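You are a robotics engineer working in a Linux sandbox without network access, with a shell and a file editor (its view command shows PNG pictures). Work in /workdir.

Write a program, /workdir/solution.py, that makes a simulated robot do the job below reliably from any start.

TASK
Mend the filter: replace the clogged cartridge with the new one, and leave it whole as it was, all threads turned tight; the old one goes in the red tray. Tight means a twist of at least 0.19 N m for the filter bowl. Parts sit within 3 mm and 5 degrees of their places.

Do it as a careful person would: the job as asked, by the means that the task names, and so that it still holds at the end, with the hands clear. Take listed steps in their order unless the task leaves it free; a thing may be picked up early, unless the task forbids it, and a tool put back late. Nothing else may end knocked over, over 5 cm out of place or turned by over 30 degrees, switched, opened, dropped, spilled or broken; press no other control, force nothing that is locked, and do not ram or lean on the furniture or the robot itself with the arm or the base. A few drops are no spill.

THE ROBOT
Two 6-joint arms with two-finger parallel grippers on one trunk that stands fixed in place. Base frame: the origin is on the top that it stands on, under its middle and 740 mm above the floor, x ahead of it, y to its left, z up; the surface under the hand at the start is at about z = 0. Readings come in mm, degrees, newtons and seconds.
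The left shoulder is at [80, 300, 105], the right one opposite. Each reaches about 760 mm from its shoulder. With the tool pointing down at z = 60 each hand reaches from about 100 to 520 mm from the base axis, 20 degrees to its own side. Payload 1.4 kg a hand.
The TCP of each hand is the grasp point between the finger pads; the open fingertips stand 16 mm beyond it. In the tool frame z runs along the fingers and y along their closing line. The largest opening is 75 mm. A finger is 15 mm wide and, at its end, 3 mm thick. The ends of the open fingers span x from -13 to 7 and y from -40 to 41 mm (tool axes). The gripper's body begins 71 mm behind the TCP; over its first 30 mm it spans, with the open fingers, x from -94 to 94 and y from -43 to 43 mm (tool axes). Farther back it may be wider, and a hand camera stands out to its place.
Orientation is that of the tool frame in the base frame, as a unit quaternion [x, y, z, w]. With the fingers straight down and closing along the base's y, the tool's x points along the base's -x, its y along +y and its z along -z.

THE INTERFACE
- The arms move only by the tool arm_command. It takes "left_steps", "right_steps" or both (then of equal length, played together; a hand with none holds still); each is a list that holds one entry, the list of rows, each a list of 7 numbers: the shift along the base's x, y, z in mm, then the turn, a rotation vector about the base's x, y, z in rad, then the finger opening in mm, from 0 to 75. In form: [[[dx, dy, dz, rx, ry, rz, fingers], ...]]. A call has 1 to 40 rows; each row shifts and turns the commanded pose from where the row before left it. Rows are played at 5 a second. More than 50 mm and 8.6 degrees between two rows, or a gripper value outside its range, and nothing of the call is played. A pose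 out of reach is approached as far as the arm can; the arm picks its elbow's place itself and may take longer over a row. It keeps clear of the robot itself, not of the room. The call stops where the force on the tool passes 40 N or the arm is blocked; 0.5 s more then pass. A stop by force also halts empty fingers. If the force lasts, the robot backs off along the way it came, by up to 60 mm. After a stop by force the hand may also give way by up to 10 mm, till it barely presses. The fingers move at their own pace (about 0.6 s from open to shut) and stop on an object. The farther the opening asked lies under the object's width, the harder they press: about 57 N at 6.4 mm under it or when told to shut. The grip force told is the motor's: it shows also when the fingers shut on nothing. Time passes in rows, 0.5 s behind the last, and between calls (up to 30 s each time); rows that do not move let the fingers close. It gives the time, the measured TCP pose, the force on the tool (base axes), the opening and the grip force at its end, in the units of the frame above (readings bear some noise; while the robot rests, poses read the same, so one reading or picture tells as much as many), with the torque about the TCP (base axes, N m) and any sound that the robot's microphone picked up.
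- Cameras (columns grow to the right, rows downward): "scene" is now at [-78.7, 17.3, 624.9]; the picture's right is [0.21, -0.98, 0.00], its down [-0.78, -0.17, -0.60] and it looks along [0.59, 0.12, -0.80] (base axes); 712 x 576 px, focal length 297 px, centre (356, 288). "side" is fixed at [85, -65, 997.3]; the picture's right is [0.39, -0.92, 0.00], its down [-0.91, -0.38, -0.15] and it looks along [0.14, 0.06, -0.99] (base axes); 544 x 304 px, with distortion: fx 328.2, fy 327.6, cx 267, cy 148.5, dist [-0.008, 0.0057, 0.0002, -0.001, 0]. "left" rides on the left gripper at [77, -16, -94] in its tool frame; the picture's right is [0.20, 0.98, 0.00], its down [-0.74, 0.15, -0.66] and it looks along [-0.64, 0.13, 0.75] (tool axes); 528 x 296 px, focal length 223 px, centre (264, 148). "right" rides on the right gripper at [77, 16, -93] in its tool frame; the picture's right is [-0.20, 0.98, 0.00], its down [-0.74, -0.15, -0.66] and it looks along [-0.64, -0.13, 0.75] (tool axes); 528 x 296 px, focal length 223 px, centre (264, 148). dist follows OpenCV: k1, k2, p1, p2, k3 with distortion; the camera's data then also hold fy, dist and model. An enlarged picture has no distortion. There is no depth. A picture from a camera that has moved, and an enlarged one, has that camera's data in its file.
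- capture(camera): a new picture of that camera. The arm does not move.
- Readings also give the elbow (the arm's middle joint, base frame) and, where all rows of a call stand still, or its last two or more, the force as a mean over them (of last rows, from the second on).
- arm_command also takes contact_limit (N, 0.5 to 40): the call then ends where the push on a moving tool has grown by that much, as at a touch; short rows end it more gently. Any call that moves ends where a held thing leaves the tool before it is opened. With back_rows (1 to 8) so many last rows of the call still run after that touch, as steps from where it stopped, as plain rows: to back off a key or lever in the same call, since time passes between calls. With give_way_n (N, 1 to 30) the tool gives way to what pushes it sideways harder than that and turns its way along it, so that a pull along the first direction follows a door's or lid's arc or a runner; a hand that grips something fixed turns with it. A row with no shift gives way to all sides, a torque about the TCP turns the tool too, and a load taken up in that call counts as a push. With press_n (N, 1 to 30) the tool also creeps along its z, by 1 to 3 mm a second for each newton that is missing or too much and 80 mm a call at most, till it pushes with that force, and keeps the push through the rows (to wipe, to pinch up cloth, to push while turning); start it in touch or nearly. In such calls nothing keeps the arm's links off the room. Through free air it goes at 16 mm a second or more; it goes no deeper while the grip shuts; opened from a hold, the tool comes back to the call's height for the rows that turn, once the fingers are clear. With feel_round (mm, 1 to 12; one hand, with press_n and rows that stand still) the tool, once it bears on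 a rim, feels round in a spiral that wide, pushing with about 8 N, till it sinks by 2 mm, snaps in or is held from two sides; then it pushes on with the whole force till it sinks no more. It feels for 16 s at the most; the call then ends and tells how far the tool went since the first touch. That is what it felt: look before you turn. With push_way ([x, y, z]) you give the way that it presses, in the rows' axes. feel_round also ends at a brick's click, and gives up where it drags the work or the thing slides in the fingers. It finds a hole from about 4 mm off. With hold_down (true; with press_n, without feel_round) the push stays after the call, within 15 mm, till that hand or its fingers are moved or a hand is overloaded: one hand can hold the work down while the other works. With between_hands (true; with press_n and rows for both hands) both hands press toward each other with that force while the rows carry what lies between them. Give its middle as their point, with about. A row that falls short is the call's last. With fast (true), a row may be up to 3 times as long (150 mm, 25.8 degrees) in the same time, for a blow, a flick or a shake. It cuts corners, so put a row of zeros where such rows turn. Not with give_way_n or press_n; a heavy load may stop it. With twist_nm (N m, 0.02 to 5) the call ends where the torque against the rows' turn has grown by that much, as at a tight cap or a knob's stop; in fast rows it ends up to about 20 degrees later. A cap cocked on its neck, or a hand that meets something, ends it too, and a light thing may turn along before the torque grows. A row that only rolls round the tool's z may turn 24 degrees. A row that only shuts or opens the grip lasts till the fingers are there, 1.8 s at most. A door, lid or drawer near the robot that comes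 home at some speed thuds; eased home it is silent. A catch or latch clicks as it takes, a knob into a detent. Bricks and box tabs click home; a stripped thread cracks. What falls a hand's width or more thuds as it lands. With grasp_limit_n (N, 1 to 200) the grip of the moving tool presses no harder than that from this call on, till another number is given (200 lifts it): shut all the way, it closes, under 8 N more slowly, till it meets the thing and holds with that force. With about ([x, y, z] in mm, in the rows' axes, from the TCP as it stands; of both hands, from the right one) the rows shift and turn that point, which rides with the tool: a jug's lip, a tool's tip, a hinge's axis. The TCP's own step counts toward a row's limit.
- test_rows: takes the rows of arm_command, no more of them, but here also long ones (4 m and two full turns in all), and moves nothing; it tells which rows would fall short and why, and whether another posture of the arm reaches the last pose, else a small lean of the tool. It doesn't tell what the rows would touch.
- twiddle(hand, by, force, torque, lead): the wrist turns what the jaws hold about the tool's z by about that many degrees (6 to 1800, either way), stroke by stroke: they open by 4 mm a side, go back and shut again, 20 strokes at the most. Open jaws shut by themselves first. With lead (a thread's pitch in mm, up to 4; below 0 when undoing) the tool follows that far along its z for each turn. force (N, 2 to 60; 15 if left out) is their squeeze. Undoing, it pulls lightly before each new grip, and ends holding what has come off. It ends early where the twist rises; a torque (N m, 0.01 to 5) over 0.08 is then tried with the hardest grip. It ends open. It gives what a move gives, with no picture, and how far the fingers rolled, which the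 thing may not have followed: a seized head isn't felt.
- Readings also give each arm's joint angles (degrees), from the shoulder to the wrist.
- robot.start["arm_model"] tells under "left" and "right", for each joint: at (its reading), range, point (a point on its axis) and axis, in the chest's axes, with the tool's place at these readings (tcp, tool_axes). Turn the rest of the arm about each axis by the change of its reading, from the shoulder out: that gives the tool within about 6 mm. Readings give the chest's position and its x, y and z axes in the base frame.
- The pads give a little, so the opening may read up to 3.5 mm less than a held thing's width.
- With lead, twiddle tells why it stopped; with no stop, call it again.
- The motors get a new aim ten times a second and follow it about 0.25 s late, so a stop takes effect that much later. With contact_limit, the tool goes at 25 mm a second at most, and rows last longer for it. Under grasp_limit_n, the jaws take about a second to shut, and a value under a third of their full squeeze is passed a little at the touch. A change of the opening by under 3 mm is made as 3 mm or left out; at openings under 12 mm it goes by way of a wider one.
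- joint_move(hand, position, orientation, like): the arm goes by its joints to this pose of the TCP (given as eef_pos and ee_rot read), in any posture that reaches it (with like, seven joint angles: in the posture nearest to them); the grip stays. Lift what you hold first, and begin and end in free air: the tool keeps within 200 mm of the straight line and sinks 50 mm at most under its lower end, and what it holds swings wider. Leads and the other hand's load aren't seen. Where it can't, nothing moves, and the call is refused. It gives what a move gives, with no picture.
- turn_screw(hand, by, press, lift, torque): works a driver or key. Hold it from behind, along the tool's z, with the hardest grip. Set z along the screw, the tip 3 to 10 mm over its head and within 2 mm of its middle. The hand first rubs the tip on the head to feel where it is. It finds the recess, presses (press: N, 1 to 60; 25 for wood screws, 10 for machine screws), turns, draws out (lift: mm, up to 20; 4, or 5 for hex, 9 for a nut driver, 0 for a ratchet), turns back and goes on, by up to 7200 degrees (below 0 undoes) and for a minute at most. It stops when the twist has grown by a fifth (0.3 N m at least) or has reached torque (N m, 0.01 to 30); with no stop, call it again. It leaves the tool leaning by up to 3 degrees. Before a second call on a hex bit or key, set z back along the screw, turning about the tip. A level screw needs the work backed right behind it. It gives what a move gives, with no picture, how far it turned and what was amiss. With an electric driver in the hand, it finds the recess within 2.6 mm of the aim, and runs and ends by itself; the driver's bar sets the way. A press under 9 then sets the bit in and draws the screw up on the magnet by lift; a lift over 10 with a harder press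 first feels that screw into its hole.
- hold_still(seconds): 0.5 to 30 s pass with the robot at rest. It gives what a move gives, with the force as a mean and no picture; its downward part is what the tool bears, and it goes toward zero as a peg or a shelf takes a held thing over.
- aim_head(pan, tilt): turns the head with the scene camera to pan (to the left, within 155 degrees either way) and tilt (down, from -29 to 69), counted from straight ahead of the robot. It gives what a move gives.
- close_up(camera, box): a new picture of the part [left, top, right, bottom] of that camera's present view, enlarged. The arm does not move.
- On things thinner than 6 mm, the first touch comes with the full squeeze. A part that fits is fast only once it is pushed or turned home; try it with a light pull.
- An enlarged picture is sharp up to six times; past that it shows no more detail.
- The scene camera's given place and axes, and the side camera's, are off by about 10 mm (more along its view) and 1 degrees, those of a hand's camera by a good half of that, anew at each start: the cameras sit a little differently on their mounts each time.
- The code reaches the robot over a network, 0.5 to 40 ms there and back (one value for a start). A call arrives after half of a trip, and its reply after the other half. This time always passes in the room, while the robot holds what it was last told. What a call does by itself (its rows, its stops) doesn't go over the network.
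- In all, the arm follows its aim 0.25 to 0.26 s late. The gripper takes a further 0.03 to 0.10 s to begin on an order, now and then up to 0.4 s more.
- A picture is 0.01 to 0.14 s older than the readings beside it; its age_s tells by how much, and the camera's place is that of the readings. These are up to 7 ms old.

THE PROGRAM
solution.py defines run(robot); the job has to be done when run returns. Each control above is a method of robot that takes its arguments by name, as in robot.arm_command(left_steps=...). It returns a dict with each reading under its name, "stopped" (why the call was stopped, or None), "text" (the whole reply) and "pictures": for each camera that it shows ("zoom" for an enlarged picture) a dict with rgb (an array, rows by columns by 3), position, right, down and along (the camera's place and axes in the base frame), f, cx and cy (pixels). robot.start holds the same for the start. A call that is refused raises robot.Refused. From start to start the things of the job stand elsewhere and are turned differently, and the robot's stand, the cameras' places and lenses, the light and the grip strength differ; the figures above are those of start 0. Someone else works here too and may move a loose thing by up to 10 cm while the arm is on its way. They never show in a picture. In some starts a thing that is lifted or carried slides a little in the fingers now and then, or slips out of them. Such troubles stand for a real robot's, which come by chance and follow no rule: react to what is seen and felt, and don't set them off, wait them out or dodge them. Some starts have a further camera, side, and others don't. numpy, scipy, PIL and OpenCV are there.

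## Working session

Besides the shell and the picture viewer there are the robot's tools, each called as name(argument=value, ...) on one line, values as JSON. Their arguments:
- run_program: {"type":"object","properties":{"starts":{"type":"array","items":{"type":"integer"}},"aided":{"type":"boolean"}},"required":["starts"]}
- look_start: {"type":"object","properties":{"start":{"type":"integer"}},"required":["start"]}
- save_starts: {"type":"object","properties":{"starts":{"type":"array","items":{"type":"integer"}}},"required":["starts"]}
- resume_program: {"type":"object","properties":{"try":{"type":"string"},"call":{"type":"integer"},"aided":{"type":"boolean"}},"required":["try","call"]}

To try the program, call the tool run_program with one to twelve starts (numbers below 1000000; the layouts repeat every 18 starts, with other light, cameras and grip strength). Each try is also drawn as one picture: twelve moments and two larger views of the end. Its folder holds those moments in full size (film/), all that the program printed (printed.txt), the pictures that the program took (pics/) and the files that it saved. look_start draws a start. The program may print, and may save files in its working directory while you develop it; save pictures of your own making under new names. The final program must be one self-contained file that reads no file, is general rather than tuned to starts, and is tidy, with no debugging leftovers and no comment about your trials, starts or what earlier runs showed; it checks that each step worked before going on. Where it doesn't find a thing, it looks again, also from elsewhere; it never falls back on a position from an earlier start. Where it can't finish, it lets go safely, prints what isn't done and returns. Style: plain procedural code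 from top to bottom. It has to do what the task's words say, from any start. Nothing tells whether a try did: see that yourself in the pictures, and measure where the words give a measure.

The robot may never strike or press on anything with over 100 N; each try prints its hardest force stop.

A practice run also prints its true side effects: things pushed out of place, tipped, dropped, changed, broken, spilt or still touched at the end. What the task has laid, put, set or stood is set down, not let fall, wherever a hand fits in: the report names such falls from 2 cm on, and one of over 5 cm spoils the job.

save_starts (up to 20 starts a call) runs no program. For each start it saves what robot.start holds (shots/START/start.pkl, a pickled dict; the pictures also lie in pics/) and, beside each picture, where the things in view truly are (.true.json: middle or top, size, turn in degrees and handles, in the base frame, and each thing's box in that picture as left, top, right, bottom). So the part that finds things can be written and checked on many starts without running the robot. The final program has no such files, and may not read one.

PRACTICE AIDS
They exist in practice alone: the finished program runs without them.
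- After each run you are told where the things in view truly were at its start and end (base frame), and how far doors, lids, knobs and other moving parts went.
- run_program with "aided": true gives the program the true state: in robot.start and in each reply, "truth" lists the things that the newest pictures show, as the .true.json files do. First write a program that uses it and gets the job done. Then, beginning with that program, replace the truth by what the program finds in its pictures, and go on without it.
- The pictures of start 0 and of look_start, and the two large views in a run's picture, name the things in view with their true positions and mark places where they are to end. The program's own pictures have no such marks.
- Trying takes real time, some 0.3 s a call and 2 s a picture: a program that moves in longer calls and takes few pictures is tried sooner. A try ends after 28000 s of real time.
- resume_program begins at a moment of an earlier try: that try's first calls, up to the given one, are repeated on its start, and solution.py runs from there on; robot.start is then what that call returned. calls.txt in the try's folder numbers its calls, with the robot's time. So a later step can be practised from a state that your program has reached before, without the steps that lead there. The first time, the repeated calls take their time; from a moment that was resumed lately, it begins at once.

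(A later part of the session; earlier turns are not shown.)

```bash
cd /workdir; wc -l src/*.py; cat src/1_geometry.py src/2_shapes.py
```

```text
  238 src/1_geometry.py
   66 src/2_shapes.py
  168 src/3_fit.py
  190 src/4_motion.py
  194 src/5_find.py
  579 src/6_job.py
 1435 total
"""Replace the cartridge of the filter.

All lengths are mm and all angles degrees. A pose is a 4 x 4 matrix. The origin of a round part is
the middle of its foot, with z along its axis. One Kalman filter holds the errors of the arms, the
cameras and the things; it is fed by fitting the outlines of known shapes to the pictures.
"""
import itertools

import cv2
import numpy as np
from scipy.spatial.transform import Rotation

HANDS = ("left", "right")
PARTS = ("bowl", "cap", "old", "new")
THINGS = ("scene", "left camera", "right camera", "board", "head", "tray") + PARTS
SLOT = {name: np.arange(6) + 6 * i for i, name in enumerate(THINGS)}
SLOT.update({hand: np.arange(15) + 15 * i + 6 * len(THINGS) for i, hand in enumerate(HANDS)})

NAMES = {"bowl": "bowl", "cap": "cap", "old": "old cartridge", "new": "new cartridge", "tray": "tray"}
SIZE = {"bowl": (28, 81), "cap": (20, 16), "old": (16, 70), "new": (16, 70)}  # radius, height
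SEAT = {"bowl": 57, "cap": 118, "old": 56, "new": 56}  # the height of a part's foot in the filter
THREAD_START = 66  # that of the bowl where it lies loose on its thread
BOARD_TOP, PLATE, TRAY_FLOOR = 12, 9, 4  # thicknesses
PINCH = 9  # how far beyond the TCP the fingers take a part's axis
PEGS = ((-47, -170), (81, -255))
ATTEMPTS = 14
UP = np.array([0.0, 0.0, 1.0])

JOINTS = [0, 1, 3, 4, 5, 6]  # the readings list one more, which is fixed
MIDDLE = np.array([0, 10, 85, 70, 90, 0])
STIFFNESS = np.radians([80, 80, 80, 10, 10, 10])  # N m a degree
ARM_ERRORS = np.r_[5, 5, 4, 1.5, 1.2, 1.2, 2.5, 2.5, 2.5, 1.2, 1.5, 1, 0.8, 0.6, 0.4]  # shift, joint offsets, gains

S = {}  # the robot, its last reply and all that is known so far


class Trouble(Exception):
    """A step did not work."""


# ---------------------------------------------------------------- poses

def turn(axis, degrees):
    x, y, z = axis
    k = np.array([[0, -z, y], [z, 0, -x], [-y, x, 0.0]]) / np.sqrt(x * x + y * y + z * z)
    a = np.radians(degrees)
    return np.eye(3) + np.sin(a) * k + (1 - np.cos(a)) * k @ k


def turn_by(vector):
    size = np.linalg.norm(vector)
    return turn(vector, size) if size > 1e-9 else np.eye(3)


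def turn_between(new, old):
    return np.degrees(Rotation.from_matrix(new[:3, :3] @ old[:3, :3].T).as_rotvec())


def aligning(way, goal):
    """The least turn that takes one direction to another."""
    axis = np.cross(way, goal)
    return turn(axis + 1e-12, np.degrees(np.arctan2(np.linalg.norm(axis), way @ goal)))


def frame(origin=(0, 0, 0), axes=np.eye(3)):
    pose = np.eye(4)
    pose[:3, :3], pose[:3, 3] = axes, origin
    return pose


def inverse(pose):
    return frame(-pose[:3, :3].T @ pose[:3, 3], pose[:3, :3].T)


def carry(pose, points):
    return np.asarray(points, float) @ pose[:3, :3].T + pose[:3, 3]


def above(pose, height):
    return frame((0, 0, height)) @ pose


def tool_axes(heading, lean=0.0):
    """The fingers point down and, by the lean, toward the heading; they close across it."""
    return turn(UP, heading) @ turn((0, 1, 0), -lean) @ np.diag([-1.0, 1.0, -1.0])


def flipped(part):
    return frame((0, 0, SIZE[part][1]), turn((1, 0, 0), 180))


def camera_pose(picture):
    axes = np.column_stack([picture[k] for k in ("right", "down", "along")])
    return frame(picture["position"], Rotation.from_matrix(axes).as_matrix())


def read_pose(hand):
    reply = S["reply"]
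    return frame(reply[hand + "_eef_pos"], Rotation.from_quat(reply[hand + "_ee_rot"]).as_matrix())


# ---------------------------------------------------------------- the arms' joints

def forward(hand, joints):
    """The tool's pose, and a point on each joint's axis and its direction."""
    arm = S[hand]
    pose, points, axes = np.eye(4), [], []
    for point, axis, angle in zip(arm["points"], arm["axes"], joints - arm["at"]):
        points.append(carry(pose, point))
        axes.append(pose[:3, :3] @ axis)
        rotation = turn(axis, angle)
        pose = pose @ frame(point - rotation @ point, rotation)
    return pose @ arm["tool"], np.array(points), np.array(axes)


def solve(hand, pose, joints):
    for _ in range(30):
        now, points, axes = forward(hand, joints)
        miss = np.r_[pose[:3, 3] - now[:3, 3], 200 * np.radians(turn_between(pose, now))]
        if np.abs(miss).max() < 0.01:
            return joints
        slope = np.vstack([np.cross(axes, now[:3, 3] - points).T, 200 * axes.T])
        step = np.degrees(np.linalg.solve(slope.T @ slope + 4 * np.eye(6), slope.T @ miss))
        joints = joints + step / max(1, np.abs(step).max() / 25)
    return np.full(6, np.nan)


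def bearing(hand, point):
    way = np.asarray(point)[:2] - S[hand]["points"][0, :2]
    return np.degrees(np.arctan2(way[1], way[0]))


def joints_for(hand, pose, near=None):
    """What the motors read when the tool truly is at this pose."""
    shift, offset, gain = np.split(S["x"][SLOT[hand]], [3, 9])
    if near is None:
        near = MIDDLE + np.eye(6)[0] * bearing(hand, pose[:3, 3]) * S[hand]["axes"][0, 2]
    return MIDDLE + (solve(hand, frame(-shift) @ pose, near) - offset - MIDDLE) / (1 + gain / 60)


def margin(hand, joints):
    """How far the joints stay from their limits."""
    low, high = S[hand]["range"].T
    return np.nan_to_num(np.min(np.minimum(joints - low, high - joints)), nan=-99)


def true_pose(hand, joints, x=None):
    shift, offset, gain = np.split((S["x"] if x is None else x)[SLOT[hand]], [3, 9])
    return frame(shift) @ forward(hand, joints + offset + gain * (joints - MIDDLE) / 60)[0]


# ---------------------------------------------------------------- where things are

def place(name, x=None, known=None):
    """The pose of a hand or thing in the base frame."""
    x = S["x"] if x is None else x
    known = {} if known is None else known
    if name is None:
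        return np.eye(4)
    if name in HANDS and name not in known:
        known[name] = true_pose(name, S[name]["joints"], x)
    if name not in known:
        pose, error = S[name]["pose"], x[SLOT[name]]
        local = frame(pose[:3, 3] + error[:3], turn_by(error[3:]) @ pose[:3, :3])
        known[name] = place(S[name]["holder"], x, known) @ local
    return known[name]


def holders(name):
    """The thing, what it rides on, and so on down to a hand or the bench."""
    if name is None:
        return []
    return [name] + ([] if name in HANDS else holders(S[name]["holder"]))


def riders(name):
    """The thing and what is fixed to it."""
    if name == "board":
        return ["head", "board"]
    return [name] + [part for part in PARTS if part in S and S[part]["holder"] == name]


def other(hand):
    return HANDS[1 - HANDS.index(hand)]


def doubt(name, spread, pivot=None):
    """Widen an estimate. A thing turns about its origin or about a pivot in its holder's frame."""
    root = np.diag(np.asarray(spread, float))
    if pivot is not None:
        root[:3, 3:] = np.cross(np.radians(root[3:, 3:]), S[name]["pose"][:3, 3] - pivot).T
    S["P"][np.ix_(SLOT[name], SLOT[name])] += root @ root.T


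def assume(name, pose, holder, spread, pivot=None):
    """Start the estimate of a thing anew, at this pose in its holder's frame."""
    S[name] = dict(pose=pose, holder=holder)
    S["x"][SLOT[name]] = S["P"][SLOT[name]] = S["P"][:, SLOT[name]] = 0
    doubt(name, spread, pivot)


def take_reply(reply):
    S["reply"] = reply
    for hand in HANDS:
        rough = np.array(reply[hand + "_joint angles"])[JOINTS]
        fine = solve(hand, read_pose(hand), rough)
        S[hand]["joints"] = rough if np.isnan(fine).any() else fine


def forget():
    """Drop all that has been seen: only the robot's own figures and their errors are left."""
    for name in THINGS:
        S.pop(name, None)
    size = sum(map(len, SLOT.values()))
    S.update(x=np.zeros(size), P=np.zeros((size, size)), thread="started")
    for hand in HANDS:
        doubt(hand, ARM_ERRORS)
        assume(hand + " camera", S[hand]["mount"], hand, [6, 5, 6, 0.5, 0.5, 0.5])
    assume("scene", camera_pose(S["views"]["scene"]), None, [8, 8, 12, 1, 1, 1])


def begin(robot):
    start = robot.start
    S.clear()
    S.update(robot=robot, reply=start, views=dict(start["pictures"]), trunk=start["chest position"][:2])
    chest = frame(start["chest position"], np.array(start["chest axes"]).T)
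    for hand in HANDS:
        model = start["arm_model"][hand]
        axes = np.array(model["axis"])[JOINTS] @ chest[:3, :3].T
        tool = frame(model["tcp"], Rotation.from_matrix(np.array(model["tool_axes"]).T).as_matrix())
        S[hand] = dict(at=np.array(model["at"])[JOINTS], range=np.array(model["range"])[JOINTS],
                       points=carry(chest, np.array(model["point"])[JOINTS]), tool=chest @ tool,
                       axes=axes / np.linalg.norm(axes, axis=1, keepdims=True),
                       mount=inverse(read_pose(hand)) @ camera_pose(start["pictures"][hand]),
                       aim=read_pose(hand), lead=np.zeros(6), opening=75)
    take_reply(start)
    for hand in HANDS:
        S[hand]["goal"] = S[hand]["seen at"] = S[hand]["joints"]


# ---------------------------------------------------------------- shapes

def lathe(*profile):
    angles = np.linspace(0, 2 * np.pi, 40, endpoint=False)
    return np.array([(radius * np.cos(a), radius * np.sin(a), z) for radius, z in profile for a in angles])


def box(xs, ys, zs):
    return np.array(list(itertools.product(xs, ys, zs)), float)


def solid(points, cue=None, layer=0, front=None):
    """A convex piece. The cue is what sets it off in a picture; a higher layer hides a lower one.
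    A piece with a front is seen from that side alone."""
    return dict(points=np.asarray(points, float), cue=cue, layer=layer, front=front)


def cartridge(cue):
    pieces = [solid(lathe((15.6, 4), (15.6, 66)), cue, 5)]
    for end, way in ((0, -1), (70, 1)):
        pieces += [solid(lathe((16, end), (16, end - 4 * way)), cue, 5),
                   solid(lathe((16, end)), "any", 5.2, way * UP), solid(lathe((5.6, end)), "any", 5.4, way * UP)]
    return pieces


def build_shapes():
    board = [solid(np.vstack([box((-130, 130), range(-300, 301, 50), (0, BOARD_TOP)),
                              box(range(-130, 131, 52), (-300, 300), (0, BOARD_TOP))]), "warm")]
    head = [solid(np.vstack([box((-50, 50), (-80, 80), (12, 20)), box((-49, 49), (-79, 79), (21,))]), "cool", 1),
            solid(lathe((34, 21), (34, 53), (33.2, 54.8), (31.3, 55.6)), "cool", 2),
            solid(lathe((26.2, 55.6)), "warm", 3), solid(lathe((23, 57), (23, 72)), None, 4)]
    for side in (-1, 1):
        for profile, cue, layer in ((((12.6, 25), (12.6, 47)), "cool", 2), (((14, 47), (14, 57)), None, 3),
                                    (((9.5, 57), (9.5, 66.5)), "warm", 2)):
            head.append(solid(lathe(*profile)[:, [0, 2, 1]] * (1, side, 1) + (0, 0, 37), cue, layer))
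        for block in (box((50, 61), (56, 75), (12, 24)), box((26, 44), (80, 91), (12, 24))):
            head += [solid(block * (end, side, 1), None, 2) for end in (-1, 1)]
    tray = [solid(np.vstack([lathe((7, 0), (9, 30)) + corner for corner in box((-55, 55), (-55, 55), (0,))]), "red", 2)]
    rib = box((26.2, 28.4), (-1.05, 1.05), (17.7, 74.9))
    bowl = [solid(lathe((27, 0), (27, 77.6), (24, 80.6)), "cool", 5)]
    bowl += [solid(rib @ turn(UP, a).T, "bright", 7, turn(UP, a)[:, 0]) for a in range(0, 360, 45)]
    cap = [solid(lathe((20, 0), (20, 15), (19, 16)), "orange", 6)]
    return dict(board=board, head=head, tray=tray, bowl=bowl, cap=cap, old=cartridge("brown"), new=cartridge("white"))


SHAPES = build_shapes()


def solids(name):
    if name not in HANDS:
        return SHAPES[name]
    tip = [(6.1, 0, 16), (-4.5, 0, 16), (6.1, 2.5, 16), (-4.5, 2.5, 16)]
    middle = [(6.4, 0.9, -10.8), (6.4, 7.2, -10.8), (-16.7, 0, 2.3)]
    base = [(6.3, 2.9, -43), (6.3, 20.8, -43), (-57.8, 2.8, -43)]
    root = base + [(7, 25, -55), (7, 22, -75), (-70, 22, -75), (-70, 3, -75), (20, 3, -75)]
    pieces = [solid(box((-70, 18), (-60, 60), (-85, -71)), None, 9)]
    for side in (-1, 1):
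        for points, cue, layer in ((tip + middle, "dark", 8), (middle + base, "dark", 8), (root, None, 9)):
            pieces.append(solid((np.array(points) + (0, width(name) / 2, 0)) * (1, side, 1), cue, layer))
    return pieces


def width(hand):
    return S["reply"][hand + "_grip_width"]
```

```bash
cd /workdir; cat src/3_fit.py src/4_motion.py
```

```text
# ---------------------------------------------------------------- fitting outlines to pictures

def project(picture, points):
    return points[..., :2] / np.maximum(points[..., 2:], 1) * picture["f"] + (picture["cx"] - 0.5, picture["cy"] - 0.5)


def cue_image(picture, cue, blur):
    store = picture.setdefault("cues", {})
    if (cue, blur) not in store:
        red, green, blue = cv2.split(cv2.GaussianBlur(picture["rgb"].astype(np.float32), (0, 0), blur))
        total = red + green + blue + 30
        warmth, redness, light = (red - blue) / total, (red - green) / total, np.log(total)
        store[cue, blur] = {"warm": warmth, "cool": -warmth, "red": redness,
                            "blue": (blue - np.maximum(red, green)) / total,
                            "orange": np.minimum(redness, 1.5 * (green - blue) / total) + 0.3 * warmth,
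                            "brown": np.minimum(warmth, 0.15) - np.maximum(redness - 0.22, 0) - 0.1 * light,
                            "bright": 0.15 * light - 0.3 * np.maximum(warmth, 0),
                            "any": 0.15 * light - 0.3 * warmth,
                            "dark": -0.15 * light - 0.5 * np.abs(warmth),
                            "white": 0.12 * light - np.abs(warmth)}[cue]
    return store[cue, blur]


def sample(image, pixels):
    flat = pixels.astype(np.float32).reshape(len(pixels), -1, 2)
    values = cv2.remap(image, flat, None, cv2.INTER_LINEAR, borderMode=cv2.BORDER_REPLICATE)
    return values.reshape(pixels.shape[:-1] + image.shape[2:])


def in_view(picture, names, x=None):
    """The poses of these things in the frame of the picture's camera."""
    known = {}
    view = inverse(place(picture["camera"], x, known))
    return np.array([view @ place(name, x, known) for name in names])


def outline(picture, names, gap, x=None):
    """Points along the unhidden outlines of these things, or None if there are hardly any."""
    shown = list(names) + [name for name in tuple(SHAPES) + HANDS if name in S and name not in names]
    size = np.array(picture["rgb"].shape[1::-1])
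    hulls = []
    for owner, (name, pose) in enumerate(zip(shown, in_view(picture, shown, x))):
        for piece in solids(name):
            points = carry(pose, piece["points"])
            points = points[points[:, 2] > 15]
            if len(points) >= 3 and (piece["front"] is None or pose[:3, :3] @ piece["front"] @ points[0] < 0):
                points = points[cv2.convexHull(project(picture, points).astype(np.float32), returnPoints=False)[:, 0]]
                pixels = project(picture, points)
                sides = np.roll(pixels, -1, axis=0) - pixels
                lengths = np.linalg.norm(sides, axis=1) + 1e-9
                hulls.append((owner, piece, points, pixels, lengths, sides[:, ::-1] * (1, -1) / lengths[:, None]))
    found = []
    for owner, piece, points, _, lengths, normals in hulls:
        if owner >= len(names) or piece["cue"] is None:
            continue
        ends = np.cumsum(lengths)
        along = np.arange(2.0, min(ends[-1], 1e5), 4.0)
        k = np.searchsorted(ends, along)
        a, b, share = points[k], points[(k + 1) % len(points)], 1 - (ends[k] - along) / lengths[k]
        spots = a + (b - a) * (share * a[:, 2] / (share * a[:, 2] + (1 - share) * b[:, 2]))[:, None]
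        pixels = project(picture, spots)
        keep = np.flatnonzero(((pixels > 3) & (pixels < size - 4)).all(axis=1))
        for its_owner, cover, its_points, corners, _, its_normals in hulls:
            if cover is not piece and cover["layer"] >= piece["layer"] and len(keep):
                outside = (pixels[keep] @ its_normals.T - (corners * its_normals).sum(axis=1)).max(axis=1)
                behind = its_owner != owner and spots[keep, 2] < its_points[:, 2].min() - 8
                keep = keep[behind | (outside > (-0.3 if (its_owner, cover["layer"]) == (owner, piece["layer"]) else gap))]
        found += [(owner, piece["cue"], spots[i], pixels[i], normals[k[i]]) for i in keep]
    if len(found) >= 12:
        return dict(zip(("owner", "cue", "spot", "pixel", "normal"), map(np.array, zip(*found))))
    return None


def edge_offsets(picture, line, reach):
    """How far outside each outline point the picture's edge lies, and how clear it is."""
    steps = np.arange(-reach - 1.5, reach + 1.6, 0.5)
    pixel, normal = line["pixel"], line["normal"]
    grid = (pixel[:, None, None] + steps[:, None, None] * normal[:, None, None]
            + np.array([[-1.3], [0], [1.3]]) * (normal[:, ::-1] * (1, -1))[:, None, None])
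    profile = np.zeros((len(pixel), len(steps)))
    for cue in set(line["cue"]):
        mine = line["cue"] == cue
        profile[mine] = sample(cue_image(picture, cue, 0.7), grid[mine]).mean(axis=2)
    drop, steps = profile[:, :-4] - profile[:, 4:], steps[2:-2]
    drop = np.where(line["cue"][:, None] == "any", np.abs(drop), drop)
    peaks = (drop[:, 1:-1] >= drop[:, :-2]) & (drop[:, 1:-1] >= drop[:, 2:])
    merit = peaks * np.minimum(drop[:, 1:-1], 0.1 + 0.2 * drop[:, 1:-1]) * np.exp(-0.5 * (steps[1:-1] / reach) ** 2)
    best = merit.argmax(axis=1) + 1
    before, top, after = (drop[np.arange(len(pixel)), best + k] for k in (-1, 0, 1))
    fine = np.clip(0.25 * (after - before) / np.maximum(2 * top - before - after, 1e-6), -0.25, 0.25)
    return steps[best] + fine, np.clip((top - 0.01) / 0.03, 0, 1) * (merit.max(axis=1) > 0)


def best_shift(picture, line, reach):
    """The shift in pixels that lays the whole outline best on the picture, and its score."""
    steps = np.linspace(-reach, reach, int(min(reach, 30)) + 1)
    shifts = np.stack(np.meshgrid(steps, steps), axis=-1).reshape(-1, 2)
    score = np.zeros(len(shifts))
    for cue in set(line["cue"]):
        mine = line["cue"] == cue
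        image, normal = cue_image(picture, cue, 2.0), 4 * line["normal"][mine][:, None]
        grid = line["pixel"][mine][:, None] + shifts
        drop = np.clip(sample(image, grid - normal) - sample(image, grid + normal), -0.12, 0.12)
        score += (np.abs(drop) if cue == "any" else drop).sum(axis=0)
    best = np.argmax(score * (1 - 0.1 * (shifts ** 2).sum(axis=1) / reach ** 2))
    return shifts[best], score[best] / len(line["cue"])


def observe(picture, names, hunt=0, enough=0.5):
    """Fit these things' outlines to the picture. Gives the share of them that lies on an edge;
    if that is enough, the estimate takes the picture in."""
    prior, spread, x = S["x"], S["P"], S["x"].copy()
    free = np.unique(np.concatenate([SLOT[k] for name in (picture["camera"], *names) for k in holders(name)]))
    poses = in_view(picture, names)
    moves = np.array([(in_view(picture, names, x + 0.01 * unit) - poses) / 0.01 for unit in np.eye(len(x))[free]])
    moves = (moves @ np.linalg.inv(poses))[:, :, :3]
    compact = [name for name in names if name != "board"]
    rounds = [(reach, compact) for reach in (0, 12, 6)[:2 if compact == names else 3] if hunt]
    rounds += [(reach, names) for reach in (12, 8, 6, 4, 3, 2, 2)[compact == names:]]
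    for reach, some in rounds:
        line = outline(picture, some, 2 + 0.5 * (reach or 8), x)
        if line is None:
            return 0.0
        spot, normal = line["spot"], line["normal"]
        if reach:
            offset, trust = edge_offsets(picture, line, reach)
        else:
            offset, trust = normal @ best_shift(picture, line, hunt)[0], np.full(len(spot), 10 / len(spot))
        across = np.column_stack([normal, -(normal * spot[:, :2]).sum(axis=1) / spot[:, 2]]) * picture["f"] / spot[:, 2:]
        slope = np.zeros((len(spot), len(x)))
        slope[:, free] = np.einsum("ni,fnij,nj->nf", across, moves[:, line["owner"]], np.c_[spot, np.ones(len(spot))])
        step = np.zeros(len(x))
        for _ in range(5):
            weight = 0.3 * trust / (1 + ((offset - slope @ step) / (0.3 * (reach or 999))) ** 2)
            after = np.linalg.solve(np.eye(len(x)) + spread @ slope.T @ (weight[:, None] * slope), spread)
            step = prior + after @ slope.T @ (weight * (offset + slope @ (x - prior))) - x
        x += step
    share = np.mean((trust > 0.3) & (np.abs(offset - slope @ step) < 1.3))
    if share >= enough:
        S["x"], S["P"] = x, (after + after.T) / 2
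    return share


def take_picture(camera, points=None):
    """A picture; given points in the base frame, an enlarged one that just holds them."""
    for hand in HANDS:
        moved = np.abs(S[hand]["joints"] - S[hand]["seen at"])
        doubt(hand, np.r_[0.1, 0.1, 0.1, 0.02 + np.sqrt(0.001 * moved), np.zeros(6)])
        S[hand]["seen at"] = S[hand]["joints"]
    whole, name = S["views"][camera], camera if camera == "scene" else camera + " camera"
    if points is None:
        return dict(S["robot"].capture(camera=camera)["pictures"][camera], camera=name)
    pixels = project(whole, carry(inverse(place(name)), points))
    size = np.array(whole["rgb"].shape[1::-1])
    span = size * np.clip((np.ptp(pixels, axis=0) / size).max(), 1 / 6, 1)
    corner = np.clip((pixels.min(axis=0) + pixels.max(axis=0) - span) / 2, 0, size - span)
    part = [int(v) for v in (*corner, *(corner + span))]
    return dict(S["robot"].close_up(camera=camera, box=part)["pictures"]["zoom"], camera=name)


def on_plane(picture, pixels, height):
    """Where the rays through these pixels meet a level plane."""
    camera = place(picture["camera"])
    flat = (np.atleast_2d(pixels) - (picture["cx"] - 0.5, picture["cy"] - 0.5)) / picture["f"]
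    rays = np.c_[flat, np.ones(len(flat))] @ camera[:3, :3].T
    return camera[:3, 3] + rays * (height - camera[2, 3]) / np.minimum(rays[:, 2:], -1e-3)


# ---------------------------------------------------------------- keeping clear

def held_by(hand):
    return [part for part in PARTS if part in S and hand in holders(part)]


def holding(hand):
    return S[hand]["opening"] == 0 and width(hand) > 22


def rims(parts):
    """Points round the ends of these parts."""
    return np.vstack([carry(place(part), lathe((SIZE[part][0], 0), SIZE[part])[::2]) for part in parts])


def skin(hand, opening, load=True):
    """Points on the gripper, its camera and what it holds, in the tool frame."""
    finger = np.array([(6, 3, 16), (-5, 3, 16), (6, 7, -11), (-17, 2, 2), (-37, 3, -20), (6, 14, -27),
                       (6, 21, -43), (-25, 12, -43), (-58, 3, -43), (6, 25, -60), (-70, 22, -70)]) + (0, opening / 2, 0)
    points = [finger, finger * (1, -1, 1), box((-94, -60, -25, 20), range(-60, 61, 30), (-71,)),
              box((65, 90), (-28, 0, 28), (-82, -106))]
    if load and held_by(hand):
        points.append(carry(inverse(place(hand)), rims(held_by(hand))))
    return np.vstack(points)


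def posts(without=()):
    """All that stands on the bench, as upright posts: x, y, radius and top."""
    rows = [(*S["trunk"], 60, 700)]
    fixed = dict(head=[(0, 0, 36, 72), (0, 50, 20, 52), (0, -50, 20, 52), (0, 40, 68, 25), (0, -40, 68, 25)],
                 tray=[(x, y, 42, 42) for x in (-32, 32) for y in (-32, 32)],
                 board=[(x, y, 6, 24) for x, y in PEGS] + [(60, y, 130, 120) for y in (-460, 460)])
    for name, members in fixed.items():
        if name in S and name not in without:
            rows += [(*carry(place(name), (x, y, 0))[:2], radius, top) for x, y, radius, top in members]
    for part in PARTS:
        if part in S and part not in without and holders(part)[-1] not in HANDS:
            radius, height = SIZE[part]
            top = rims([part])[:, 2].max()
            rows += [(*carry(place(part), (0, 0, share * height))[:2], radius, top) for share in (0.1, 0.5, 0.9)]
    return np.array(rows)


def room(points, things):
    """The least distance from these points to those posts."""
    beside = np.linalg.norm(points[:, None, :2] - things[:, :2], axis=2) - things[:, 2]
    return np.maximum(beside, points[:, None, 2] - things[:, 3]).min()


def in_tray(points):
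    return "tray" in S and (np.abs(carry(inverse(place("tray")), points)[..., :2]) < 60).all(axis=-1)


def ground(points):
    """The height of the bench, the board or the tray's floor under these points."""
    height = BOARD_TOP * (np.abs(carry(inverse(place("board")), points)[..., :2]) < (130, 300)).all(axis=-1)
    plate = (np.abs(carry(inverse(place("head")), points)[..., :2]) < (50, 80)).all(axis=-1)
    return height + PLATE * plate + TRAY_FLOOR * in_tray(points)


def possible(hand, pose, rise, without, opening):
    """Whether the gripper fits in at this pose and the arm can rise straight from it."""
    local = skin(hand, opening, load=False)
    points = carry(pose, local)
    return ((points[:, 2] - ground(points) > 0.08 * np.hypot(local[:, 0], local[:, 2])).all()
            and room(points, posts(without)) > 8
            and all(margin(hand, joints_for(hand, above(pose, height))) > 2.5 for height in (rise, 0)))


# ---------------------------------------------------------------- moving

def row_between(old, new, opening):
    return [float(v) for v in (*(new[:3, 3] - old[:3, 3]), *np.radians(turn_between(new, old)), opening)]


def drive(paths, pace=1.0, **options):
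    """Play each hand's list of joint angles. Gives the reason if the call was stopped."""
    tracks = {}
    for hand, path in paths.items():
        corners = [solve(hand, S[hand]["aim"], S[hand]["joints"]), *path]
        tracks[hand] = np.vstack([np.linspace(*pair, 6, endpoint=False) for pair in zip(corners, path)] + [path[-1]])
    if min(margin(hand, track) for hand, track in tracks.items()) < -90:
        raise Trouble("a pose is out of reach")
    need = 1e-6
    for hand, track in tracks.items():
        poses = [forward(hand, joints)[0] for joints in track]
        rows = np.array([row_between(*pair, 0) for pair in zip(poses, poses[1:])])
        need = np.maximum(need, np.max([np.linalg.norm(rows[:, :3], axis=1) / 30, np.linalg.norm(rows[:, 3:6], axis=1) / 0.11,
                                        np.abs(np.diff(track, axis=0)).max(axis=1) / 7], axis=0))
    clock = np.r_[0, np.cumsum(need)] / pace
    count = int(clock[-1]) + 1
    marks = np.interp(np.arange(1, count + 1) / count * clock[-1], clock, range(len(clock)))
    for chunk in np.array_split(marks, count // 40 + 1):
        steps, aims = {}, {}
        for hand, track in tracks.items():
            low, high = S[hand]["range"].T
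            joints = np.column_stack([np.interp(chunk, range(len(track)), column) for column in track.T])
            poses = [S[hand]["aim"]] + [forward(hand, np.clip(j, low + 0.3, high - 0.3))[0] for j in joints]
            steps[hand + "_steps"] = [[row_between(*pair, S[hand]["opening"]) for pair in zip(poses, poses[1:])]]
            aims[hand] = poses[-1]
        take_reply(S["robot"].arm_command(**steps, **options))
        stopped = S["reply"]["stopped"] or ("out of reach" if "out of reach" in S["reply"]["text"] else None)
        for hand in tracks:
            S[hand]["aim"] = read_pose(hand) if stopped else aims[hand]
        if stopped:
            for hand in tracks:
                S[hand].update(goal=S[hand]["joints"], lead=np.zeros(6))
            return stopped
    return None


def must(stopped):
    if stopped:
        raise Trouble(stopped)


def straight(hand, pose, count):
    """Joint angles along the straight way from the hand's last goal to this pose."""
    joints = S[hand]["goal"]
    old, path = true_pose(hand, joints), []
    for share in np.arange(1, count + 1) / count:
        between = frame(old[:3, 3] + share * (pose[:3, 3] - old[:3, 3]),
                        turn_by(share * turn_between(pose, old)) @ old[:3, :3])
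        joints = joints_for(hand, between, joints)
        path.append(joints)
    if margin(hand, np.array(path)) < -1:
        raise Trouble("a pose is out of reach")


def yielding(hand, force):
    """How far the command must lie beyond the goal for the soft joints to press with this force."""
    pose, points, axes = forward(hand, S[hand]["goal"])
    return np.cross(axes, pose[:3, 3] - points) @ np.asarray(force, float) / 1000 / STIFFNESS


def glide(hand, pose, pace=0.5):
    path = straight(hand, pose, 4)
    S[hand]["goal"] = path[-1]
    must(drive({hand: path + S[hand]["lead"]}, pace))


def press(hand, force):
    must(drive({hand: [S[hand]["goal"] + S[hand]["lead"] + yielding(hand, force)]}, 0.2))


def reach(hand, pose, within=1.2):
    """Glide through free air, then make up for what the joints lag."""
    glide(hand, pose)
    arm = S[hand]
    for _ in range(4):
        now = place(hand)
        if np.linalg.norm(pose[:3, 3] - now[:3, 3]) < within and np.linalg.norm(turn_between(pose, now)) < 0.7 * within:
            break
        arm["lead"] = np.clip(arm["lead"] + 0.8 * (arm["goal"] - arm["joints"]), -2, 2)
        must(drive({hand: [arm["goal"] + arm["lead"]]}))


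def travel(hand, pose):
    """Go up as far as the things on the way ask, across and down to this pose."""
    goal = joints_for(hand, pose)
    if margin(hand, goal) < 0:
        raise Trouble("a pose is out of reach")
    points, things = skin(hand, width(hand)), posts()
    ends = np.array([S[hand]["joints"], goal])
    for height in range(35, 200, 15):
        for end in ends:
            while carry(true_pose(hand, end), points)[:, 2].min() < height and margin(hand, end) > -1:
                end[1] -= 0.5
        swept = np.vstack([carry(true_pose(hand, joints), points) for joints in np.linspace(*ends, 25)])
        if room(swept, things) > 16 and swept[:, 2].min() > 28:
            break
    S[hand].update(goal=goal, lead=np.zeros(6))
    must(drive({hand: [*ends, goal]}))


def set_fingers(hand, opening, force=200):
    S[hand]["opening"] = opening
    rows = [[0.0] * 6 + [float(opening)]] * 2
    take_reply(S["robot"].arm_command(**{hand + "_steps": [rows]}, grasp_limit_n=force))


def rest(hand):
    """Take the hand out of the way of the other one and of the head camera."""
    side = np.sign(S[hand]["points"][0, 1])
    point = S[hand]["points"][0] * (1, 1, 0) + turn(UP, 15 * side) @ (230, 0, 240)
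    if np.linalg.norm(place(hand)[:3, 3] - point) > 30:
        travel(hand, frame(point, tool_axes(15 * side, 25)))
```

```bash
cd /workdir; cat src/5_find.py
```

```text
# ---------------------------------------------------------------- finding the filter and the tray

def blobs(picture, cue, level):
    _, _, stats, centres = cv2.connectedComponentsWithStats((cue_image(picture, cue, 1.0) > level).astype(np.uint8))
    return [centres[i] for i in np.argsort(-stats[:, 4]) if i and stats[i, 4] > 20]


def around(name, border):
    """Points that enclose a thing, for an enlarged picture."""
    points = carry(place(name), np.vstack([piece["points"] for piece in solids(name)]))
    return np.vstack([points + step for step in box(*[(-border, border)] * 3)])


def fit(picture, name, groups, holder, spread, pivot=None, hunt=24, enough=0.45):
    """Fit a thing to the picture, starting from the best of each group of poses in its holder's frame,
    and keep the best fit. If the thing isn't there, all stays as it was."""
    before, results = dict(S), []
    for poses in groups:
        S.update(x=before["x"].copy(), P=before["P"].copy())
        scores = []
        for pose in poses:
            assume(name, pose, holder, spread, pivot)
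            line = outline(picture, riders(name), 4)
            scores.append(-1 if line is None else best_shift(picture, line, hunt)[1])
        assume(name, poses[int(np.argmax(scores))], holder, spread, pivot)
        results.append((observe(picture, riders(name), hunt, enough), dict(S)))
    share, best = max(results, key=lambda result: result[0])
    S.clear()
    S.update(best if share >= enough else before)
    return share >= enough


def find_filter():
    picture = take_picture("scene")
    for pixel in blobs(picture, "blue", 0.12):
        point = on_plane(picture, pixel, 40)[0] * (1, 1, 0)
        if 120 < point[0] < 480 and abs(point[1]) < 300:
            poses = [frame(point, turn(UP, angle)) @ frame((44.5, 0, 0)) for angle in range(0, 360, 5)]
            assume("board", poses[0], None, np.zeros(6))
            assume("head", frame((-44.5, 0, 0)), "board", [0.6, 0.6, 0.01, 0.01, 0.01, 0.4])
            if fit(picture, "board", [poses], None, [10, 10, 0.01, 0.05, 0.05, 4], point, 8, 0.3):
                observe(take_picture("scene", around("board", 10)), riders("board"), enough=0.4)
                return True
    return False


def find_tray(camera):
    picture = take_picture(camera)
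    for pixel in blobs(picture, "red", 0.25):
        point = on_plane(picture, pixel, 30)[0]
        if 50 < point[0] < 550 and abs(point[1]) < 500:
            point[2] = min(ground(point), BOARD_TOP)
            poses = [inverse(place("board")) @ frame(point, turn(UP, angle)) for angle in range(0, 90, 10)]
            if fit(picture, "tray", [poses], "board", [10, 10, 0.01, 0.05, 0.05, 8], hunt=8):
                return True
    return False


def look(hand):
    """Set the arm's errors right by a picture of the filter and its board."""
    doubt("board", [0.1, 0.1, 0, 0, 0, 0.03])
    doubt("head", [0.15, 0.15, 0, 0, 0, 0.05])
    unsure = np.diag(S["P"])[SLOT[hand]][3:9].max() > 1
    hunt, enough = (60, 0.7) if unsure else (0, 0.55)
    return observe(take_picture(hand), ["head", "board"], hunt, enough) >= enough


def look_from(hand, swing, back, height, lean):
    centre = place("head")[:3, 3]
    heading = bearing(hand, centre) + swing
    rest(other(hand))
    for more in range(0, 24, 3):
        pose = frame(centre + turn(UP, heading) @ (-back, 0, height), tool_axes(heading, lean + more))
        if margin(hand, joints_for(hand, pose)) > 2:
            travel(hand, pose)
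            return look(hand)
    return False


def calibrate(hand):
    if observe(take_picture(hand), [hand], hunt=14) < 0.5:
        raise Trouble("the fingers were not seen")
    seen = 0
    for view in ((0, 130, 170, 28), (45, 70, 190, 12), (-45, 70, 190, 12), (0, 70, 180, 10),
                 (25, 130, 200, 22), (-25, 130, 200, 22), (0, 100, 220, 16)):
        seen += look_from(hand, *view)
        if seen == 4:
            return
    raise Trouble("the filter was not seen from the hand")


# ---------------------------------------------------------------- finding the parts

def spins(part, pose):
    """The bowl's ribs may stand at any angle."""
    return [pose @ frame(axes=turn(UP, angle)) for angle in (range(0, 45, 4) if part == "bowl" else (0,))]


def masked_cue(picture, part):
    """The part's cue, blanked where the filter and the other parts are."""
    names = [name for name in ("head",) + PARTS if name in S and name not in riders(part)]
    mask = np.zeros(picture["rgb"].shape[:2], np.uint8)
    for name, pose in zip(names, in_view(picture, names)):
        for piece in solids(name):
            cv2.fillConvexPoly(mask, cv2.convexHull(project(picture, carry(pose, piece["points"])).astype(np.int32)), 1)
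    return np.where(mask, np.float32("nan"), cue_image(picture, SHAPES[part][0]["cue"], 1.2))


def stand_out(picture, image, part, middles, axis):
    """How well the outline of a part with this axis would suit the image at each of these places."""
    view = inverse(place(picture["camera"]))
    middles, axis = carry(view, middles), view[:3, :3] @ axis
    across = np.cross(axis, middles)
    across /= np.linalg.norm(across, axis=1, keepdims=True)
    basis = np.stack([across, np.cross(across, axis), -np.sign(middles @ axis)[:, None] * axis], axis=1)
    half = [(np.cos(a), np.sin(a), 1) for a in np.linspace(0, np.pi, 7)] + [(1, 0, z) for z in np.linspace(-0.7, 0.7, 5)]
    rim, size = np.vstack([half, np.negative(half)]), np.array(SIZE[part])[[0, 0, 1]] * (1, 1, 0.5)
    inside, outside = (sample(image, project(picture, middles[:, None] + rim * (size + border) @ basis)) for border in (-3.5, 3.5))
    edges = np.nan_to_num((inside - outside) / (np.abs(inside - outside) + 0.04), nan=0.2)
    return (edges.mean(axis=1) + np.minimum(*np.split(edges, 2, axis=1)).mean(axis=1)) / 2


def likely_poses(picture, part):
    """For the best few places, the part's best standing and lying pose there, in the board's frame."""
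    spots = carry(place("board"), box(range(-270, 131, 5), range(-360, 361, 5), (0,)))
    spots = spots[spots[:, 0] > 60]
    spots[:, 2] = ground(spots)
    ways = [np.eye(3)] + [turn(UP, angle) @ turn((0, 1, 0), 90) for angle in range(0, 180, 15)]
    radius, height = SIZE[part]
    lifts, image = [height / 2] + [radius] * 12, masked_cue(picture, part)
    scores = np.array([stand_out(picture, image, part, spots + lift * UP, way[:, 2]) for way, lift in zip(ways, lifts)])
    for _ in range(4):
        near = np.linalg.norm(spots - spots[scores.max(axis=0).argmax()], axis=1) < 45
        best = scores[:, near].max(axis=1)
        if best.max() < 0.2:
            return
        yield [inverse(place("board")) @ frame(spots[near][scores[k, near].argmax()] + lifts[k] * UP, ways[k]) @ frame(-height / 2 * UP)
               for k in (0, 1 + best[1:].argmax())]
        scores[:, near] = -1


def look_at(camera, part, poses=None, enough=0.45):
    """Whether a loose part is about where it is thought to be, or at one of these poses on the board."""
    poses = poses or [inverse(place("board")) @ place(part)]
    points = np.vstack([carry(place("board") @ pose, lathe((SIZE[part][0] + 20, -20), np.add(SIZE[part], 20))) for pose in poses])
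    middle = carry(poses[0], SIZE[part][1] / 2 * UP)
    groups = [spins(part, pose) for pose in poses]
    return fit(take_picture(camera, points), part, groups, "board", [6, 6, 0.5, 0.7, 0.7, 6], middle, 36, enough)


def look_on_head(camera, part, enough=0.4):
    """Whether a part stands on the filter's head, in its place or up to a centimetre over it."""
    groups = [spins(part, frame((SEAT[part] + rise) * UP)) for rise in (0, 4.5, 9)]
    points = carry(place("head") @ groups[0][0], lathe((SIZE[part][0] + 12, -10), np.add(SIZE[part], 20)))
    play = 1.5 if part == "bowl" else 0.6
    return fit(take_picture(camera, points), part, groups, "head", [play, play, 3, play, play, 4], None, 8, enough)


def look_in_hand(hand, part):
    """Find how the part sits in the fingers now: it may have slid or swung."""
    if not holding(hand):
        raise Trouble("the %s slipped out of the fingers" % NAMES[part])
    grip, pivot, down = inverse(place(hand)) @ place(part), PINCH * UP, -place(hand)[2, :3] * (1, 0, 1)
    moved = [frame(pivot + slide * down, turn((0, 1, 0), swing)) @ frame(-pivot) @ grip
             for slide in (0, -4, 4, 8, 13) for swing in (0, -4, 4, -9, 9, -15, 15)]
    return fit(take_picture(hand, around(part, 12)), part, [[grip], moved], hand, [2, 0.7, 2.5, 1, 3, 2], pivot, 12, 0.4)


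def find_part(camera, part):
    rival = {"old": "new", "new": "old"}.get(part)
    if (rival is None or S[rival]["holder"] != "head") and look_on_head(camera, part, 0.55):
        return True
    picture = take_picture(camera, around("board", 70) if camera == "scene" else None)
    for poses in likely_poses(picture, part):
        if part == "bowl" or len(riders(part)) > 1:
            poses += [pose @ flipped(part) for pose in poses]
        if look_at(camera, part, poses, 0.5):
            return True
    return False


def search(name):
    """Look for the tray or a part with the head camera, and then from each hand."""
    for camera in ("scene",) + HANDS:
        if camera == "scene":
            rest("left")
            rest("right")
        else:
            look_from(camera, 0, 200, 260, 10)
        if find_tray(camera) if name == "tray" else find_part(camera, name):
            return
    raise Trouble("the %s was not found" % NAMES[name])
```

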